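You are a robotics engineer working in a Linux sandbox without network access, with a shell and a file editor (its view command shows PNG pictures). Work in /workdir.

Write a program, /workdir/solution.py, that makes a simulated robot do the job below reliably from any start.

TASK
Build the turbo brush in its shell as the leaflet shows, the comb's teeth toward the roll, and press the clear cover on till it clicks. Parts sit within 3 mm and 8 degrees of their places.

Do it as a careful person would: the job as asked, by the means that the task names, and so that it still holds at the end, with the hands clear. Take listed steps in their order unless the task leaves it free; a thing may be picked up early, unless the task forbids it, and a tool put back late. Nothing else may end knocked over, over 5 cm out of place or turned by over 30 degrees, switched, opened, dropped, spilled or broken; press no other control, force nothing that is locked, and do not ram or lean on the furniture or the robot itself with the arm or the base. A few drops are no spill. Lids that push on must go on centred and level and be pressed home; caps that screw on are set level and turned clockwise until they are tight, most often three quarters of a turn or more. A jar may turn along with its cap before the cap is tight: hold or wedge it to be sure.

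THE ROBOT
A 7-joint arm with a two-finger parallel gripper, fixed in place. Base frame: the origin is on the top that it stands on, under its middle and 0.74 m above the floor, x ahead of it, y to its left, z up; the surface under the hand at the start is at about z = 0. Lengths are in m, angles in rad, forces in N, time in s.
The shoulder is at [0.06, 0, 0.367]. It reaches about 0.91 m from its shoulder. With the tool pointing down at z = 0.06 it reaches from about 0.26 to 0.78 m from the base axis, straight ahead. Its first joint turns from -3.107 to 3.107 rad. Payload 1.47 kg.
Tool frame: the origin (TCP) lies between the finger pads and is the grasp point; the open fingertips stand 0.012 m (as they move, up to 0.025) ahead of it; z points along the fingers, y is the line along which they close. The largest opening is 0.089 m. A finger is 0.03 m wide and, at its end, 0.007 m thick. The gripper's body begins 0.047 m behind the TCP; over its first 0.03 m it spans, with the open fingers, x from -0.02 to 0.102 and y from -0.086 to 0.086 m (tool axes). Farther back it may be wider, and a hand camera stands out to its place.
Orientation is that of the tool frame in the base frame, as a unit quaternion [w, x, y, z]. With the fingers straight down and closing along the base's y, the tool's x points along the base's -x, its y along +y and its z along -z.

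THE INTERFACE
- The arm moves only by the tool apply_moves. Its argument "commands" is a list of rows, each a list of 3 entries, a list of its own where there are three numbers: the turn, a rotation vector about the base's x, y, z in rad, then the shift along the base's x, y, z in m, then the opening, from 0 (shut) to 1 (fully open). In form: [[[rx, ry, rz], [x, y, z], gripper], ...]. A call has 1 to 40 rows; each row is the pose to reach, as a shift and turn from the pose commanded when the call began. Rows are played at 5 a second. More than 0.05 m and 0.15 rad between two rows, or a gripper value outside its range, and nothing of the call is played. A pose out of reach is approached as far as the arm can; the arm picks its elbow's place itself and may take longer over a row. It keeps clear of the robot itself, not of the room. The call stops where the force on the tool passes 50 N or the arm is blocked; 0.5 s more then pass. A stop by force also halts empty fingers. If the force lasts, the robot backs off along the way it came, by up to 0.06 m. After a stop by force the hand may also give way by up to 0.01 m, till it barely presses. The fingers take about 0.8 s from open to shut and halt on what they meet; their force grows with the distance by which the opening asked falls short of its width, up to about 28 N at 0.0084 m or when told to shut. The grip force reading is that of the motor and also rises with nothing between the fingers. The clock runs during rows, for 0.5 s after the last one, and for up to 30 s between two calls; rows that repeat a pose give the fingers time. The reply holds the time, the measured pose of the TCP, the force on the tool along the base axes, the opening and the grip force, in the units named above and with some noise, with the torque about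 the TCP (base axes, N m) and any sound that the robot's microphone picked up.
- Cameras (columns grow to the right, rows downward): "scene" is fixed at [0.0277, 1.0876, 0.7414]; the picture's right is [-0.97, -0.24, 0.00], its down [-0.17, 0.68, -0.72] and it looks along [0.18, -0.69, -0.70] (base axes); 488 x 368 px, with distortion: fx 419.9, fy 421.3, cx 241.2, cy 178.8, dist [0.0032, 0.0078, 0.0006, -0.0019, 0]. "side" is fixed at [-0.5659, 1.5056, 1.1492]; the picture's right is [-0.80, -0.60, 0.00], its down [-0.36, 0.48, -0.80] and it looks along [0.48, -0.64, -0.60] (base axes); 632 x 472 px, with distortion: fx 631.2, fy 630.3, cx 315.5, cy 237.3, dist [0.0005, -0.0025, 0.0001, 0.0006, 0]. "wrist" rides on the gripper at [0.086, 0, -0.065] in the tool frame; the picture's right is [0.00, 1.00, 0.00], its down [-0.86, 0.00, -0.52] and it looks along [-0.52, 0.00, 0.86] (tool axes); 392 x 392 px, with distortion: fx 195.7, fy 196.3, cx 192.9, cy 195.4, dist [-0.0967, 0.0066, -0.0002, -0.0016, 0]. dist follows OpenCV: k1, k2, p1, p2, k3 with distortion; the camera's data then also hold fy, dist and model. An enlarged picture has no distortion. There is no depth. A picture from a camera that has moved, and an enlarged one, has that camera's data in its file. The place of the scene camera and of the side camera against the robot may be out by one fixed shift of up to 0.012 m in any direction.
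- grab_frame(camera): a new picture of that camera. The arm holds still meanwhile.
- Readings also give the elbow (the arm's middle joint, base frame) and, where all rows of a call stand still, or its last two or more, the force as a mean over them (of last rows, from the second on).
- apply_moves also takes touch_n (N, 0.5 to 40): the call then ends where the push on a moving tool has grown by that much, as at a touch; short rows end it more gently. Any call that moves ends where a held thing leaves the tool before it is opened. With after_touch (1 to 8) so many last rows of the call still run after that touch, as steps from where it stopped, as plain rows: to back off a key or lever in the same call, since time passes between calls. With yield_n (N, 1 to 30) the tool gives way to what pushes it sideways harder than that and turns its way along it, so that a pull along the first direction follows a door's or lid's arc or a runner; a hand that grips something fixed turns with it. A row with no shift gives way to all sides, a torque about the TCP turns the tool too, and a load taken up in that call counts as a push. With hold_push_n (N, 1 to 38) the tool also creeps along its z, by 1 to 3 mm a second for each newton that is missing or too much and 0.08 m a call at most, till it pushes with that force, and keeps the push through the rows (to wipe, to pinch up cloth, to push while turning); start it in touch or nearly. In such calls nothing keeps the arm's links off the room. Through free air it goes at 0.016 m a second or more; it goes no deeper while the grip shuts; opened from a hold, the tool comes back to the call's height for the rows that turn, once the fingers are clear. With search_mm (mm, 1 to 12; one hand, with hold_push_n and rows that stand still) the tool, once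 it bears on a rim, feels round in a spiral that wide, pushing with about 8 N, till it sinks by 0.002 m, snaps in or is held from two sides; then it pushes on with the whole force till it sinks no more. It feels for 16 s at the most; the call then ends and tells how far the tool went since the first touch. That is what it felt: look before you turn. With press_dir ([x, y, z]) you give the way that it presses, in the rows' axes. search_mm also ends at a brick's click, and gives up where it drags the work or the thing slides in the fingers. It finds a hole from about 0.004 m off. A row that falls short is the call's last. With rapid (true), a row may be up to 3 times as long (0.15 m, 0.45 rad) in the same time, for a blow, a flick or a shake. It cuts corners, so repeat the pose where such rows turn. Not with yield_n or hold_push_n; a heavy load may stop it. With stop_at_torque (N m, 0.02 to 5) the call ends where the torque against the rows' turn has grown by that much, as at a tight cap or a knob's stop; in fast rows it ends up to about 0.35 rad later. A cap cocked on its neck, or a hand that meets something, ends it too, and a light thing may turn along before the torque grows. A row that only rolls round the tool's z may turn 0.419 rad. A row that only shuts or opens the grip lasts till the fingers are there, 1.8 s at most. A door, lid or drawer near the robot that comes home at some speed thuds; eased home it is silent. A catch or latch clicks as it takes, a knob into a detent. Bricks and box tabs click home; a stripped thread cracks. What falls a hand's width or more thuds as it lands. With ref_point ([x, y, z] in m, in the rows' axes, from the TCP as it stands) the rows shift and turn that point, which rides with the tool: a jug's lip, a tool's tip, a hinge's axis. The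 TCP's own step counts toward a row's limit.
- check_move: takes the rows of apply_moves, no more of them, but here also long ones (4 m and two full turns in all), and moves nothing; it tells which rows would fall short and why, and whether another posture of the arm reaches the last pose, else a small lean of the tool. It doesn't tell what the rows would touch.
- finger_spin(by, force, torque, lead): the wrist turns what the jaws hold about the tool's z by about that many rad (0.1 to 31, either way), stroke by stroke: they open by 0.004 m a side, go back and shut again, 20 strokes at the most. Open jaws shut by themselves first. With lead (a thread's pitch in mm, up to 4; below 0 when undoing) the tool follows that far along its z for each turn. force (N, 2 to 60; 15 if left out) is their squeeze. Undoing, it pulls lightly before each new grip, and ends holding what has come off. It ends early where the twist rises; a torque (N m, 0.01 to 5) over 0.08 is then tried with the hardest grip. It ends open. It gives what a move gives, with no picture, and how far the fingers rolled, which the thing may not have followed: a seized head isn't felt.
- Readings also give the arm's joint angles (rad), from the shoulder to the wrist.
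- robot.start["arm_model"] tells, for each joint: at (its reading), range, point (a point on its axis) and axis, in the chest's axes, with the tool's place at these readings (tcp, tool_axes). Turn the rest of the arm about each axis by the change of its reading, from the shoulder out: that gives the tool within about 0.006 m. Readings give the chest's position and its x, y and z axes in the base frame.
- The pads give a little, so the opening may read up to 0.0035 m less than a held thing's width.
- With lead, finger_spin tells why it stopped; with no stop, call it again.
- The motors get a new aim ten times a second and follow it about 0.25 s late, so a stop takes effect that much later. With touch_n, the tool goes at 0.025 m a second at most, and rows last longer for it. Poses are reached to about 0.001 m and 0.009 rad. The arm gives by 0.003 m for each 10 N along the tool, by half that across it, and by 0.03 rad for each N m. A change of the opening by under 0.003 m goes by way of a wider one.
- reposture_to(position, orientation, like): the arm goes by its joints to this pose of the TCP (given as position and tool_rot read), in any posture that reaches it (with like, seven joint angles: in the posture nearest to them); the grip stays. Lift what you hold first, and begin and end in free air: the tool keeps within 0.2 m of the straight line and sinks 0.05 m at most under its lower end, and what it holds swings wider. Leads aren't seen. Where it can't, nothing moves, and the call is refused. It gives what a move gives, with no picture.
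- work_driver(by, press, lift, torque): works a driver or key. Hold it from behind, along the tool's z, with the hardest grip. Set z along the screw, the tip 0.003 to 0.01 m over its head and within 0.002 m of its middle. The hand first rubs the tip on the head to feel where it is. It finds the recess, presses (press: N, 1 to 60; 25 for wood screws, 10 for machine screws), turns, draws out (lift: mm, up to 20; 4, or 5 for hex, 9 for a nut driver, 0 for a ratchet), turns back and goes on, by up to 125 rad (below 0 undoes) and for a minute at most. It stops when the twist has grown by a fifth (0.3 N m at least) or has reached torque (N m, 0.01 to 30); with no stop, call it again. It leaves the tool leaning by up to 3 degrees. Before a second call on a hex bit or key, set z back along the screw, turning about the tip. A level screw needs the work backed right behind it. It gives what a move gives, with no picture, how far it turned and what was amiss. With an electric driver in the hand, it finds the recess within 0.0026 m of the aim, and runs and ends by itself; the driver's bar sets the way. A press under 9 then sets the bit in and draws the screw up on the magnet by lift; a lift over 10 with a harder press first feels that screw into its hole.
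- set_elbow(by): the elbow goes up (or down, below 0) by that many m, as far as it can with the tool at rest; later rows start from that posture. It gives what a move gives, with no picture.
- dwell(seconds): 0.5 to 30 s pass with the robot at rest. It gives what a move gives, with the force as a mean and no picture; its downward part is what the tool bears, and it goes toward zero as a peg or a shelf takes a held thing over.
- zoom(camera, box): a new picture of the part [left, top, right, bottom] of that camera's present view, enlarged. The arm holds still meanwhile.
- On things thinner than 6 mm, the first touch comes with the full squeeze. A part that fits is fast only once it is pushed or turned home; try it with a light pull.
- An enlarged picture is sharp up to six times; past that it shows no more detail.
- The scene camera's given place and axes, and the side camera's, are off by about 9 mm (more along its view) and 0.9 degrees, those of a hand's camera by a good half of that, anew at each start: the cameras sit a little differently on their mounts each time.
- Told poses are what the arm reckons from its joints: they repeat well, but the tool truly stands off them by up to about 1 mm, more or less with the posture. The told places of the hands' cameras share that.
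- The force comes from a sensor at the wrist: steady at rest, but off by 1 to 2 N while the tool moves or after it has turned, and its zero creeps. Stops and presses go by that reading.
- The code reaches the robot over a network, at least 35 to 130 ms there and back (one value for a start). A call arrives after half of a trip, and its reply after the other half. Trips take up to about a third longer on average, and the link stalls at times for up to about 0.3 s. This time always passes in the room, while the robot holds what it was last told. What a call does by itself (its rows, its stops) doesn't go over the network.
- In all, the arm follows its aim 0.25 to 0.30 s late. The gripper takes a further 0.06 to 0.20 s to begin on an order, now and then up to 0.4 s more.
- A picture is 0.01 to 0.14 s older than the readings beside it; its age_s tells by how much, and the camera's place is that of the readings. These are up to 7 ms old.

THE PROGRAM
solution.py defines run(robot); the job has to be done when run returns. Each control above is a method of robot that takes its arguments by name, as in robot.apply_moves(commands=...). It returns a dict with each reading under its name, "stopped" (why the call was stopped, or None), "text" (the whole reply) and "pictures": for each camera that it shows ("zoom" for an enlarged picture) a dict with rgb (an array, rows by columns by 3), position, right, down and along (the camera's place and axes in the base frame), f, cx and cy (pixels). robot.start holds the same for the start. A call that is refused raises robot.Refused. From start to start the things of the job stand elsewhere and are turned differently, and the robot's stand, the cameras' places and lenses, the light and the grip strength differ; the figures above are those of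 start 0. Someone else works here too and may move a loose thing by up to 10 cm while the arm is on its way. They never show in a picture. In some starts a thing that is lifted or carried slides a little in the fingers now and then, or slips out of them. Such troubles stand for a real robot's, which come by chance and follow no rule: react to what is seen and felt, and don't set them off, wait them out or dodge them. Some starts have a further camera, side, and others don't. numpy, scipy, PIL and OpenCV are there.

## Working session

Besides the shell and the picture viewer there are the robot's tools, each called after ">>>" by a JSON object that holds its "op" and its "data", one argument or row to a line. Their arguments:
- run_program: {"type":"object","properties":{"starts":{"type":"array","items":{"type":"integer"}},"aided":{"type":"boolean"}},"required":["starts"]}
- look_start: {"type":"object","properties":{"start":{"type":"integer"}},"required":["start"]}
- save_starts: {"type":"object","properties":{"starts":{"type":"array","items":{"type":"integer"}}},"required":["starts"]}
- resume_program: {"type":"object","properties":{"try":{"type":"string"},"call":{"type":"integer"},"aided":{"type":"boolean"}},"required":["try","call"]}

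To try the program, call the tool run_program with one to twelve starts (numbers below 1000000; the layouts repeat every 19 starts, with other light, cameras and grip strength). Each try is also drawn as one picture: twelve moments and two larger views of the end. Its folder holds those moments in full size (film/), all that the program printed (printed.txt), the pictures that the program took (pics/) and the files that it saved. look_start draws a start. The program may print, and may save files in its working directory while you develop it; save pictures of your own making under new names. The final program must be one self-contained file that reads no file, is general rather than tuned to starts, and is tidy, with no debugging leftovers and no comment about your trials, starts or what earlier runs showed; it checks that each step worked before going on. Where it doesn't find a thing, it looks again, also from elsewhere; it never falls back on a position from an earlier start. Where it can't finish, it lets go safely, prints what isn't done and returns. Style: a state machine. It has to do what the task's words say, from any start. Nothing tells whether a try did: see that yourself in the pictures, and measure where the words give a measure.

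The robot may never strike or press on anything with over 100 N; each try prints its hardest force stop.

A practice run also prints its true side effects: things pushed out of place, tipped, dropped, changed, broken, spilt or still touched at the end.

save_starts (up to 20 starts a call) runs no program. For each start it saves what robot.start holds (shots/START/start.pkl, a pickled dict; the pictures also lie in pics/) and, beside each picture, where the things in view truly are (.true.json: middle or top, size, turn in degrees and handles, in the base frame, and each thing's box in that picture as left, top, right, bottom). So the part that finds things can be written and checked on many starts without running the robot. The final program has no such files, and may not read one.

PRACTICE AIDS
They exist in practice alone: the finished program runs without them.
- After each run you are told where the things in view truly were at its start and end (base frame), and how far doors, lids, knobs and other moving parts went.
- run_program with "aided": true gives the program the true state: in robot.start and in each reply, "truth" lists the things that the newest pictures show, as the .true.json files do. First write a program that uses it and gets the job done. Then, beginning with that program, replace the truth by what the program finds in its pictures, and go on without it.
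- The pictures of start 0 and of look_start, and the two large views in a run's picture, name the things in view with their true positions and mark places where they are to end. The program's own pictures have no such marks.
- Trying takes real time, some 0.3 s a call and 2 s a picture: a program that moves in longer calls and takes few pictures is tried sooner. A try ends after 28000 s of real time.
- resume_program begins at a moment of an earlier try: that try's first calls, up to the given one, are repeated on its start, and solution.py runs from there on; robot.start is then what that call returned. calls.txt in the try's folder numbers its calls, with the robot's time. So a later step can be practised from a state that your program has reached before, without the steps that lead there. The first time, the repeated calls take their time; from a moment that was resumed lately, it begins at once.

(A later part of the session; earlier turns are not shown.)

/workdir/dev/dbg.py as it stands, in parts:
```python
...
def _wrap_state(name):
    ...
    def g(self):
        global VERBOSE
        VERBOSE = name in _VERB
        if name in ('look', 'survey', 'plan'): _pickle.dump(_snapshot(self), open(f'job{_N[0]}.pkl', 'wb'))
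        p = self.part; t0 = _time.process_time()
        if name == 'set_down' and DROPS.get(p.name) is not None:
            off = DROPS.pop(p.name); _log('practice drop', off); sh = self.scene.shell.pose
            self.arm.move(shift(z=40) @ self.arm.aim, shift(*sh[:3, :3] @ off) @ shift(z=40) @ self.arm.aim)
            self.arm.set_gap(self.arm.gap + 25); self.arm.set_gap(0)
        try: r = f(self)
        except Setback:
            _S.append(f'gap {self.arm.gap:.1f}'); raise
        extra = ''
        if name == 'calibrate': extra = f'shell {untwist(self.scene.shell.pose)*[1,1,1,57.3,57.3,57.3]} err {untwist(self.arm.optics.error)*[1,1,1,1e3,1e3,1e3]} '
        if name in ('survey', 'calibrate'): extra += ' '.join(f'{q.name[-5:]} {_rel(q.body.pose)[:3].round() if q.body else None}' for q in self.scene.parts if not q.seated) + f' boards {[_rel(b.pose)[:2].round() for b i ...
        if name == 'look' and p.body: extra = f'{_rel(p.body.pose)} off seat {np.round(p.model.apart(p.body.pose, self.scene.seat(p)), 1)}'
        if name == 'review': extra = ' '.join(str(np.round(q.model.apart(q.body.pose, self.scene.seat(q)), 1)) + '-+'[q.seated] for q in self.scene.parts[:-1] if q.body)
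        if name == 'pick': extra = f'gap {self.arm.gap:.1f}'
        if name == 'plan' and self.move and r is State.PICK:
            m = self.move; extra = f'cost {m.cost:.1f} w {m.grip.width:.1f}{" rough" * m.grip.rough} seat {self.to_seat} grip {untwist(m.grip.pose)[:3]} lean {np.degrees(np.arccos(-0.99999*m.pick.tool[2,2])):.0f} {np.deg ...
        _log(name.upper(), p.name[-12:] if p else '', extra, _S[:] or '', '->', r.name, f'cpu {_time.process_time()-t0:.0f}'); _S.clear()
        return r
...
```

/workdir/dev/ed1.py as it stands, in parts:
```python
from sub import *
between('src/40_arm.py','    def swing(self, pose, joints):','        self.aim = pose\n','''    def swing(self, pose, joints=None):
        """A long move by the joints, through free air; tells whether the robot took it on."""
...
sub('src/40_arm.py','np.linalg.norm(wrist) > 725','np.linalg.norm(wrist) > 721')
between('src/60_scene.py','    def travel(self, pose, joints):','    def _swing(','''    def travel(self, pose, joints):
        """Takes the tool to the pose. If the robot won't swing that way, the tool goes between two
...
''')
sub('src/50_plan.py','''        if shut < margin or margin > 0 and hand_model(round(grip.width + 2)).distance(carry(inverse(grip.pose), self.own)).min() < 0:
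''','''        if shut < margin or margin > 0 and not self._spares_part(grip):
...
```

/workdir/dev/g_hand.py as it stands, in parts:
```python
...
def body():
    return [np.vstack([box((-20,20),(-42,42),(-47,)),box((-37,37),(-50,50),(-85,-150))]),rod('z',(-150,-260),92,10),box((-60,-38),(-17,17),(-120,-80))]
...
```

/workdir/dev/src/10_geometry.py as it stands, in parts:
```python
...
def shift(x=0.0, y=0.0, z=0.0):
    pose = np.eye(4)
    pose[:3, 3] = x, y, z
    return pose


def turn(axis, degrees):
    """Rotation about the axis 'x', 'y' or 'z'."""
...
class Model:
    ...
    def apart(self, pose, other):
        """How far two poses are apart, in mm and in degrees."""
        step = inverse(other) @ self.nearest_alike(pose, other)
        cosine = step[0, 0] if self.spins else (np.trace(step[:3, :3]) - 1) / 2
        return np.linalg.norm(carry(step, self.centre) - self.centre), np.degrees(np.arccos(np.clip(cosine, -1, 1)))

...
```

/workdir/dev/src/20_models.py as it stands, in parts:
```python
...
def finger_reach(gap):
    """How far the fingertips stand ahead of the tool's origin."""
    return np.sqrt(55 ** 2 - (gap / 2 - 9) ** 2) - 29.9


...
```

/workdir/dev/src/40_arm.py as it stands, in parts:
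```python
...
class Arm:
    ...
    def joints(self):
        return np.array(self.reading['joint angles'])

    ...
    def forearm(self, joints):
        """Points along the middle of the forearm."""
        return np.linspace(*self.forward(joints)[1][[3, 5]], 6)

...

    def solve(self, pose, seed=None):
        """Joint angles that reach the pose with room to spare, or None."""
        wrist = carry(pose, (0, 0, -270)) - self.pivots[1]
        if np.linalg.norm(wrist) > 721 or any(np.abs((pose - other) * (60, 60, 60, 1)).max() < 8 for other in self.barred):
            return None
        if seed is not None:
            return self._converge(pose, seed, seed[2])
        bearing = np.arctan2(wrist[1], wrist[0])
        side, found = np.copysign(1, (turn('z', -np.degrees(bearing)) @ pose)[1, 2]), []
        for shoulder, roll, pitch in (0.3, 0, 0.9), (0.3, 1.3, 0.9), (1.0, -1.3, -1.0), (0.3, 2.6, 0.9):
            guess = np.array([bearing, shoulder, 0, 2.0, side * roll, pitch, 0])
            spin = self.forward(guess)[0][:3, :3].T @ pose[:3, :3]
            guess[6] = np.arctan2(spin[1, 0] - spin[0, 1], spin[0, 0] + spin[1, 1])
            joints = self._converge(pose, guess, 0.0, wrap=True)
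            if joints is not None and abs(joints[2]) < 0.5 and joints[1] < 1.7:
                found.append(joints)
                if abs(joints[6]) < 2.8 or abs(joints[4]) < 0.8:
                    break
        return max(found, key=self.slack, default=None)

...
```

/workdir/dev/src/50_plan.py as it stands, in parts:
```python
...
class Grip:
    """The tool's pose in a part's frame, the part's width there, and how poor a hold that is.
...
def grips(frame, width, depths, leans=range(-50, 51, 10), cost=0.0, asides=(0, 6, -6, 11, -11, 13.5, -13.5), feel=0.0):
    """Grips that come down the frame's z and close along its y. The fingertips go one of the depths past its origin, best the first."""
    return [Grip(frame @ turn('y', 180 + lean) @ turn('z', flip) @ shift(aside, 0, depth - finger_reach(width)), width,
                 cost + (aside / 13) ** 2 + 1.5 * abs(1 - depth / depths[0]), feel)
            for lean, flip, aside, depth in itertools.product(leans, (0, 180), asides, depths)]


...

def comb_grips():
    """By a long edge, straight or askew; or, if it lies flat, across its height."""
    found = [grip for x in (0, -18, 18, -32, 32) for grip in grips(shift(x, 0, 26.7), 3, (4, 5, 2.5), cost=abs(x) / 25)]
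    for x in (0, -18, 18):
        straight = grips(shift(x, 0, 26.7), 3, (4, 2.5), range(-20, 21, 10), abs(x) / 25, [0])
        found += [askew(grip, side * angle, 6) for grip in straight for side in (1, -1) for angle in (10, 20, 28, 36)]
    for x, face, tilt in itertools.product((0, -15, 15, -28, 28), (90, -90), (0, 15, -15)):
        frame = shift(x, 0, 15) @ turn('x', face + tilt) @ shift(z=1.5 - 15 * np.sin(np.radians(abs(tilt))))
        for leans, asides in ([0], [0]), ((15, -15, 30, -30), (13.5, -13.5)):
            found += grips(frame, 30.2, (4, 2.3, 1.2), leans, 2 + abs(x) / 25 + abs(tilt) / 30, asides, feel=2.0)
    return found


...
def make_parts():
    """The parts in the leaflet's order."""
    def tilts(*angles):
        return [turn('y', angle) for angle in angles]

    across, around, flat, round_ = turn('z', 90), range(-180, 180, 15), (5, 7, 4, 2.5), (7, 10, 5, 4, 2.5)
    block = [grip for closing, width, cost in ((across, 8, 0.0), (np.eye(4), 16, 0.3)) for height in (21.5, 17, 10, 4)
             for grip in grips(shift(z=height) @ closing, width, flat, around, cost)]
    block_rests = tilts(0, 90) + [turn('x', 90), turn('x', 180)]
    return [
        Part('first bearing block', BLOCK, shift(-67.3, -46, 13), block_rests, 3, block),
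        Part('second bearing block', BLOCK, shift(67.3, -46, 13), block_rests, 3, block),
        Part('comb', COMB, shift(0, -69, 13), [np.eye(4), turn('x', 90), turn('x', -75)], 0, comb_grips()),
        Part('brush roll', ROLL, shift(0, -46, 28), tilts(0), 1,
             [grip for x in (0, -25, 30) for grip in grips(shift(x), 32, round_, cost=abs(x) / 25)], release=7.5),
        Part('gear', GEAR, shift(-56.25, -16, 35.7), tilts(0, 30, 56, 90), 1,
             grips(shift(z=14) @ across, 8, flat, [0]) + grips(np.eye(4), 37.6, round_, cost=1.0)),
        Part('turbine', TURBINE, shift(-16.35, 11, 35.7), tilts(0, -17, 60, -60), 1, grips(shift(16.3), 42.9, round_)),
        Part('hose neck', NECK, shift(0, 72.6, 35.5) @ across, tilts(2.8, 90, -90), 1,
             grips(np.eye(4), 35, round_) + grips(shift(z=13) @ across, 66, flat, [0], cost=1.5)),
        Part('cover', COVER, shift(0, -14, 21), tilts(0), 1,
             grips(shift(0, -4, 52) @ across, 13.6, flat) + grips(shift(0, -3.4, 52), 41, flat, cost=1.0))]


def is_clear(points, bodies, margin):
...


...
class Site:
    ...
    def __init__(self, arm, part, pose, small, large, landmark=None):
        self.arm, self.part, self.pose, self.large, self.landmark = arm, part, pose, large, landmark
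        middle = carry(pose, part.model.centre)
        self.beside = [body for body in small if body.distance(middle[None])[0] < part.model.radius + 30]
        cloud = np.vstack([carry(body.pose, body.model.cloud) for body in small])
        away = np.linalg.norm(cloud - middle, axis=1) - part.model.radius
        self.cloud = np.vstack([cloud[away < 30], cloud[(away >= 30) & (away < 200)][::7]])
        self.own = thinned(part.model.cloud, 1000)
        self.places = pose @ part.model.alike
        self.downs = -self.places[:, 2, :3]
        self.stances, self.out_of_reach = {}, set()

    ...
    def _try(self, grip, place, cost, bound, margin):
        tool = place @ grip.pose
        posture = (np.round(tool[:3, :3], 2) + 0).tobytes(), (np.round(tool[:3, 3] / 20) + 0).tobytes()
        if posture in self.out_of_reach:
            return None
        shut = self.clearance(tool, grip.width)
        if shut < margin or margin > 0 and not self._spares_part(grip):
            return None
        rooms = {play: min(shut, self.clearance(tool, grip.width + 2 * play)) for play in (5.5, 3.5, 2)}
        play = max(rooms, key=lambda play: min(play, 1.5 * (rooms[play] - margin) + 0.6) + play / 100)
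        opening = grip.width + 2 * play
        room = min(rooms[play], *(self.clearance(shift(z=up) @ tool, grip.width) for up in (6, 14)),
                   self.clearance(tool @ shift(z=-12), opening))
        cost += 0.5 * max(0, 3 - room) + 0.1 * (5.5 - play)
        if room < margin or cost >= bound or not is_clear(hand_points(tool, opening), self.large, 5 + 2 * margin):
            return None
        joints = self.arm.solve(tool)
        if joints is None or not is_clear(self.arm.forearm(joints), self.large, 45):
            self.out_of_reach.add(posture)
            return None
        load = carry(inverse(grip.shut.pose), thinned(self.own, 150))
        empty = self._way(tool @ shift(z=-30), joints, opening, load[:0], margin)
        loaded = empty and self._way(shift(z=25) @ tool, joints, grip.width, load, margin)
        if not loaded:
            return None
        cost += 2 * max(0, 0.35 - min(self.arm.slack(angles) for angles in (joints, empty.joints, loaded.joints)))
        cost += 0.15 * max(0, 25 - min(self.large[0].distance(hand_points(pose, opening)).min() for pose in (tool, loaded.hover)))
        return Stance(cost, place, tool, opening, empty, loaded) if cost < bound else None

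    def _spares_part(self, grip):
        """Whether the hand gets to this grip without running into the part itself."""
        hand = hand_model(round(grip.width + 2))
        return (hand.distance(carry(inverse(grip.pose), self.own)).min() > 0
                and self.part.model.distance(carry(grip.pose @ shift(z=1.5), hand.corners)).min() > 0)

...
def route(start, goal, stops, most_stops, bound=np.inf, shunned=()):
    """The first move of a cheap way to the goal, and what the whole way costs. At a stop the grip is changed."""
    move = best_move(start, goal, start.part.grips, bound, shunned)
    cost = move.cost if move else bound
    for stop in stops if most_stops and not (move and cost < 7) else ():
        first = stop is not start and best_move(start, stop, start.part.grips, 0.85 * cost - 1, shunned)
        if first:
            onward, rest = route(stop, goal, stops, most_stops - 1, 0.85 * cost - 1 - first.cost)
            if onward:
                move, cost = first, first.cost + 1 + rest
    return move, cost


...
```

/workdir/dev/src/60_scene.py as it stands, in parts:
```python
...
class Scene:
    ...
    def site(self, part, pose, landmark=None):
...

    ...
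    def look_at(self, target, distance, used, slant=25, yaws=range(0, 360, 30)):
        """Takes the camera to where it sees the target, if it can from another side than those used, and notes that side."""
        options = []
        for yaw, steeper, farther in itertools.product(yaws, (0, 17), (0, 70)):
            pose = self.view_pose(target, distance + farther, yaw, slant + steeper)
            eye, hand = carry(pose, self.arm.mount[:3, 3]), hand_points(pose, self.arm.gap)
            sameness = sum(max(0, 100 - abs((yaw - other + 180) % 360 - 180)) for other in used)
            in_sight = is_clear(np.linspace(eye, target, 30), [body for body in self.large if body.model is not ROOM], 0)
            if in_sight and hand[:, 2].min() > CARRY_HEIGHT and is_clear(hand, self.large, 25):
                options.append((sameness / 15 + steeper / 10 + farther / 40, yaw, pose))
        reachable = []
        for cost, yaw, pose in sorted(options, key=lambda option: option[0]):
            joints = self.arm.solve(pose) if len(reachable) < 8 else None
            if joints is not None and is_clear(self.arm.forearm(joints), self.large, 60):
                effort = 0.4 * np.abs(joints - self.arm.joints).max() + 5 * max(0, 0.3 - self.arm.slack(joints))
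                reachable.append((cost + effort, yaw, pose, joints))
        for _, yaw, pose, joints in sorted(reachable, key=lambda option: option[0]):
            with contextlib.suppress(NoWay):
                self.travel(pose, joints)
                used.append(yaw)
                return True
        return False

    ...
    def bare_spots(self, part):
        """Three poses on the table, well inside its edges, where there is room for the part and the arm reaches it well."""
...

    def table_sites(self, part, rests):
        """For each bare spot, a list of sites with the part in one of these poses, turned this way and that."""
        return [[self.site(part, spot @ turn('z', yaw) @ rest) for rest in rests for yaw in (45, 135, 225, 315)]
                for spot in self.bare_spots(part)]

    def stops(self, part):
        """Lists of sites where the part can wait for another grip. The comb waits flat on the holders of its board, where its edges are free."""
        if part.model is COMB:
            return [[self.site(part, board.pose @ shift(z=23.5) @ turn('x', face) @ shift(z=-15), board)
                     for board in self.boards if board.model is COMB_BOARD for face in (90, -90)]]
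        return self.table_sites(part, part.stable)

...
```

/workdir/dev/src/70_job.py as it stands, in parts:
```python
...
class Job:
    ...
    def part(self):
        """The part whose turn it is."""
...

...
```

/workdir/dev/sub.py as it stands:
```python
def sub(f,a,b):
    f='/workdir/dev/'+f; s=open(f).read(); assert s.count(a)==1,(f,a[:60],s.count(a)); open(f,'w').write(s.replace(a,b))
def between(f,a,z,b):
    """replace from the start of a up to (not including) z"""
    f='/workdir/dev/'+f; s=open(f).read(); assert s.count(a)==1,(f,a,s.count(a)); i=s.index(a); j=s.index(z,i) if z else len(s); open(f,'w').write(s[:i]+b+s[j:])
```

```bash
cd /workdir/dev; export OMP_NUM_THREADS=1 OPENBLAS_NUM_THREADS=1; (python t_plan.py 0 1 2 3 4 5 6 7 8 9 > /tmp/p_old_a.txt &  python t_plan.py 10 11 12 13 14 15 16 17 18 > /tmp/p_old_b.txt; wait); cat > ed2.py <<'EOF'
from sub import *
sub('src/40_arm.py','''    def solve(self, pose, seed=None):
        """Joint angles that reach the pose with room to spare, or None."""''','''    def solve(self, pose, seed=None, has_room=lambda forearm: True):
        """Joint angles that reach the pose, near the seed or else with room for the forearm; or None."""''')
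sub('src/40_arm.py','if joints is not None and abs(joints[2]) < 0.5 and joints[1] < 1.7:','if joints is not None and abs(joints[2]) < 0.5 and joints[1] < 1.7 and has_room(self.forearm(joints)):')
sub('src/50_plan.py','''        joints = self.arm.solve(tool)
        if joints is None or not is_clear(self.arm.forearm(joints), self.large, 45):
''','''        joints = self.arm.solve(tool, has_room=self._has_room)
        if joints is None:
''')
sub('src/50_plan.py','''    def _spares_part(self''','''    def _has_room(self, forearm):
        return forearm[:, 2].min() > 75 and is_clear(forearm, self.large, 45) and is_clear(forearm, self.small, 80)

    def _spares_part(self''')
sub('src/50_plan.py','self.arm, self.part, self.pose, self.large, self.landmark = arm, part, pose, large, landmark','self.arm, self.part, self.pose, self.small, self.large, self.landmark = arm, part, pose, small, large, landmark')
sub('src/50_plan.py','0.85 * cost - 1 - first.cost)','0.85 * cost - 1 - first.cost, shunned)')
sub('src/60_scene.py','''            joints = self.arm.solve(pose) if len(reachable) < 8 else None
            if joints is not None and is_clear(self.arm.forearm(joints), self.large, 60):
''','''            joints = self.arm.solve(pose, has_room=lambda forearm: is_clear(forearm, self.large, 60)) if len(reachable) < 8 else None
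            if joints is not None:
''')
between('src/60_scene.py','    def table_sites(','    def stops(','''    def table_sites(self, part, rests):
        """For each bare spot, a list of sites with the part in one of these poses, turned this way and that; but not as it lies now."""
        def is_new(pose):
            distance, angle = part.model.apart(pose, part.body.pose)
            return part.body.held or distance > 40 or angle > 25

        spots = ([spot @ turn('z', yaw) @ rest for rest in rests for yaw in (45, 135, 225, 315)] for spot in self.bare_spots(part))
        return [[self.site(part, pose) for pose in poses if is_new(pose)] for poses in spots]

''')
sub('src/50_plan.py','''def comb_grips():''','''def block_grips():
    """Across its thickness or its width, from any side. Those that slant over a corner serve it both lying and standing."""
    found = []
    for closing, width, breadth, cost in (turn('z', 90), 8, 16, 0.0), (np.eye(4), 16, 8, 0.3):
        for height in 21.5, 17, 10, 4:
            found += grips(shift(z=height) @ closing, width, (5, 7, 4, 2.5), range(-180, 180, 15), cost)
        for end, side, flip in itertools.product((np.eye(4), shift(z=25) @ turn('y', 180)), (1, -1), (0, 180)):
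            corner = end @ closing @ shift(side * (1.3 - breadth / 2), 0, 23.3) @ turn('y', 180 + side * 45)
            found.append(Grip(corner @ shift(-side * 15.5, 0, -finger_reach(width)) @ turn('z', flip), width, cost + 0.6))
    return found


def comb_grips():''')
between('src/50_plan.py',"    across, around, flat, round_ =","    block_rests =","""    across, flat, round_ = turn('z', 90), (5, 7, 4, 2.5), (7, 10, 5, 4, 2.5)
    block = block_grips()
""")
sub('dbg.py',"_S.append(f'gap {self.arm.gap:.1f}'); raise","_S.append(f'gap {self.arm.gap:.1f} q {self.arm.joints}'); raise")
EOF
python ed2.py; (python t_plan.py 0 1 2 3 4 5 6 7 8 9 > /tmp/p_new_a.txt &  python t_plan.py 10 11 12 13 14 15 16 17 18 > /tmp/p_new_b.txt; wait); for x in a b; do diff <(sed -E 's/ [0-9]+s//g' /tmp/p_old_$x.txt) <(sed -E 's/ [0-9]+s//g' /tmp/p_new_$x.txt); done; grep -c . /tmp/p_new_?.txt; grep "NONE\|STOP" /tmp/p_new_?.txt
```

```text
Still running in the background as job /tmp/bash_jobs.1000/50bb023f9190 (pid 7869).
```

```bash
J=/tmp/bash_jobs.1000/50bb023f9190; cat $J/rc 2>/dev/null; cat $J/stdout | cut -c1-220; cat $J/stderr | tail -5; wc -l /tmp/p_old_?.txt /tmp/p_new_?.txt; ps aux | grep t_plan | head
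```

```text
0
12c12
<   block2   r446 | w16 g2.1 [lean 59 c3.2 op5.5] -> STOP[ -80. -210.    0.] [lean 30 c0.6 op5.5] | w8 g0.0 [lean 0 c0.0 op5.5] -> seat [lean 0 c0.3 op5.5]
---
>   block2   r446 | w16 g1.1 [lean 1 c0.9 op5.5] -> STOP[ -89. -201.    4.] [lean 0 c0.7 op5.5] | w16 g2.1 [lean 60 c3.2 op5.5] -> STOP[ -80. -210.    0.] [lean 30 c0.6 op5.5] | w8 g0.0 [lean 0 c0.0 op5.5] -> seat [lean 
20c20
<   block1   r750 | w16 g1.4 [lean 16 c0.2 op5.5] -> seat [lean 15 c1.2 op5.5]
---
>   block1   r750 | w8 g0.7 [lean 30 c0.6 op5.5] -> seat [lean 30 c1.5 op5.5]
48,49c48,49
<   block2   r362 | w16 g0.5 [lean 15 c0.1 op5.5] -> seat [lean 15 c0.3 op5.5]
<   comb     r345 | w3 g2.1 [lean 30 c0.6 op5.5] -> seat [lean 30 c1.4 op5.5]
---
>   block2   r362 | w8 g0.0 [lean 1 c0.0 op5.5] -> seat [lean 0 c0.9 op5.5]
>   comb     r345 | w3 g1.3 [lean 10 c0.1 op5.5] -> seat [lean 10 c3.2 op5.5]
52c52
<   turbine  r251 | w43 g0.0 [lean 19 c0.2 op5.5] -> seat [lean 14 c0.7 op5.5]
---
>   turbine  r251 | w43 g0.2 [lean 19 c0.2 op5.5] -> seat [lean 10 c0.4 op5.5]
54c54
<   cover    r476 | w14 g0.2 [lean 19 c0.2 op5.5] -> seat [lean 20 c0.4 op5.5]
---
>   cover    r476 | w14 g0.3 [lean 9 c0.1 op5.5] -> seat [lean 10 c0.5 op5.5]
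57,58c57,58
<   block2   r341 | w16 g0.5 [lean 14 c0.1 op5.5] -> seat [lean 15 c0.3 op5.5]
<   comb     r320 | w3 g1.3 [lean 20 c0.2 op5.5] -> seat [lean 20 c2.6 op5.5]
---
>   block2   r341 | w8 g0.0 [lean 1 c0.0 op5.5] -> seat [lean 0 c0.9 op5.5]
>   comb     r320 | w3 g1.3 [lean 10 c0.1 op5.5] -> seat [lean 10 c3.2 op5.5]
63c63
<   cover    r512 | w14 g0.2 [lean 18 c0.2 op5.5] -> seat [lean 20 c0.4 op5.5]
---
>   cover    r512 | w14 g0.2 [lean 8 c0.0 op5.5] -> seat [lean 10 c0.5 op5.5]
11c11
<   block1   r806 | w16 g2.1 [lean 31 c0.7 op5.5] -> seat [lean 30 c1.9 op5.5]
---
>   block1   r806 | w16 g2.1 [lean 31 c0.7 op5.5] -> seat [lean 30 c1.6 op5.5]
22,23c22,23
<   comb     r490 | w3 g0.2 [lean 2 c0.0 op5.5] -> seat [lean 0 c0.4 op5.5]
<   roll     r160 | w32 g0.4 [lean 21 c0.6 op5.5] -> seat [lean 41 c2.6 op2.0]
---
>   comb     r490 | w3 g0.0 [lean 2 c0.0 op5.5] -> seat [lean 0 c0.5 op5.5]
>   roll     r160 | w32 g0.2 [lean 19 c0.7 op5.5] -> seat [lean 40 c2.3 op2.0]
49c49
<   comb     r438 | w3 g0.2 [lean 1 c0.0 op5.5] -> seat [lean 0 c0.4 op5.5]
---
>   comb     r438 | w3 g0.0 [lean 1 c0.0 op5.5] -> seat [lean 0 c0.5 op5.5]
57c57
<   block2   r618 | w8 g0.0 [lean 0 c0.0 op5.5] -> seat [lean 0 c0.3 op5.5]
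---
>   block2   r618 | w8 g0.2 [lean 0 c0.0 op5.5] -> seat [lean 0 c0.3 op5.5]
59c59
<   roll     r717 | w32 g0.0 [lean 1 c0.0 op5.5] -> seat [lean 40 c2.3 op2.0]
---
>   roll     r717 | w32 g0.0 [lean 9 c0.1 op5.5] -> seat [lean 40 c2.3 op2.0]
66,67c66,67
<   block2   r310 | w16 g0.5 [lean 15 c0.1 op5.5] -> seat [lean 15 c0.3 op5.5]
<   comb     r374 | w3 g1.3 [lean 21 c0.4 op5.5] -> seat [lean 20 c2.9 op5.5]
---
>   block2   r310 | w8 g0.0 [lean 0 c0.0 op5.5] -> seat [lean 0 c0.9 op5.5]
>   comb     r374 | w3 g1.3 [lean 11 c0.1 op5.5] -> seat [lean 10 c3.2 op5.5]
70c70
<   turbine  r253 | w43 g0.0 [lean 20 c0.3 op5.5] -> seat [lean 14 c0.7 op5.5]
---
>   turbine  r253 | w43 g0.2 [lean 20 c0.3 op5.5] -> seat [lean 10 c0.4 op5.5]
72c72
<   cover    r456 | w14 g0.2 [lean 19 c0.2 op5.5] -> seat [lean 20 c0.4 op5.5]
---
>   cover    r456 | w14 g0.2 [lean 10 c0.1 op5.5] -> seat [lean 10 c0.5 op5.5]
74c74
<   block1   r619 | w8 g0.0 [lean 2 c0.2 op5.5] -> STOP[  73. -190.    8.] [lean 0 c0.0 op5.5] | w8 g1.0 [lean 30 c1.8 op2.0] -> STOP[  80. -200.    0.] [lean 60 c3.3 op5.5] | w8 g0.0 [lean 0 c0.0 op5.5] -> seat [lean 0 
---
>   block1   r619 | w8 g0.0 [lean 2 c0.2 op5.5] -> STOP[  73. -190.    8.] [lean 0 c0.0 op5.5] | w8 g1.0 [lean 30 c1.8 op2.0] -> STOP[  80. -200.    0.] [lean 60 c3.7 op5.5] | w8 g0.0 [lean 0 c0.0 op5.5] -> seat [lean 0 
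/tmp/p_new_a.txt:90
/tmp/p_new_b.txt:81
/tmp/p_new_a.txt:  block2   r270 | w16 g1.1 [lean 0 c1.0 op5.5] -> STOP[  79. -201.    4.] [lean 0 c0.7 op5.5] 12s | w16 g2.1 [lean 60 c3.5 op5.5] -> STOP[  70. -210.    0.] [lean 30 c0.6 op5.5] 3s | w8 g0.0 [lean 0 c0.0
/tmp/p_new_a.txt:  block2   r446 | w16 g1.1 [lean 1 c0.9 op5.5] -> STOP[ -89. -201.    4.] [lean 0 c0.7 op5.5] 13s | w16 g2.1 [lean 60 c3.2 op5.5] -> STOP[ -80. -210.    0.] [lean 30 c0.6 op5.5] 3s | w8 g0.0 [lean 0 c0.0
/tmp/p_new_a.txt:  gear     r808 | w38 g1.0 [lean 23 c0.3 op5.5] -> STOP[ -90. -200.   19.] [lean 20 c0.2 op5.5] 21s | w8 g0.0 [lean 0 c0.0 op5.5] -> seat [lean 0 c0.3 op5.5] 0s
/tmp/p_new_b.txt:  block1   r153 | w9R g2.0 [lean 40 c1.6 op5.5] -> STOP[ 280. -210.    0.] [lean 40 c1.0 op5.5] 18s | w8 g0.5 [lean 14 c0.1 op5.5] -> seat [lean 15 c1.5 op5.5] 11s
/tmp/p_new_b.txt:  gear     r798 | w38 g1.0 [lean 22 c0.3 op5.5] -> STOP[ -80. -210.   19.] [lean 20 c0.2 op5.5] 13s | w8 g0.0 [lean 0 c0.0 op5.5] -> seat [lean 0 c0.3 op5.5] 0s
/tmp/p_new_b.txt:  block1   r619 | w8 g0.0 [lean 2 c0.2 op5.5] -> STOP[  73. -190.    8.] [lean 0 c0.0 op5.5] 30s | w8 g1.0 [lean 30 c1.8 op2.0] -> STOP[  80. -200.    0.] [lean 60 c3.7 op5.5] 10s | w8 g0.0 [lean 0 c0.0 
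   90 /tmp/p_old_a.txt
   81 /tmp/p_old_b.txt
   90 /tmp/p_new_a.txt
   81 /tmp/p_new_b.txt
  342 total
agent     8011  0.0  0.0   4320  2684 ?        S    14:57   0:00 grep t_plan
```

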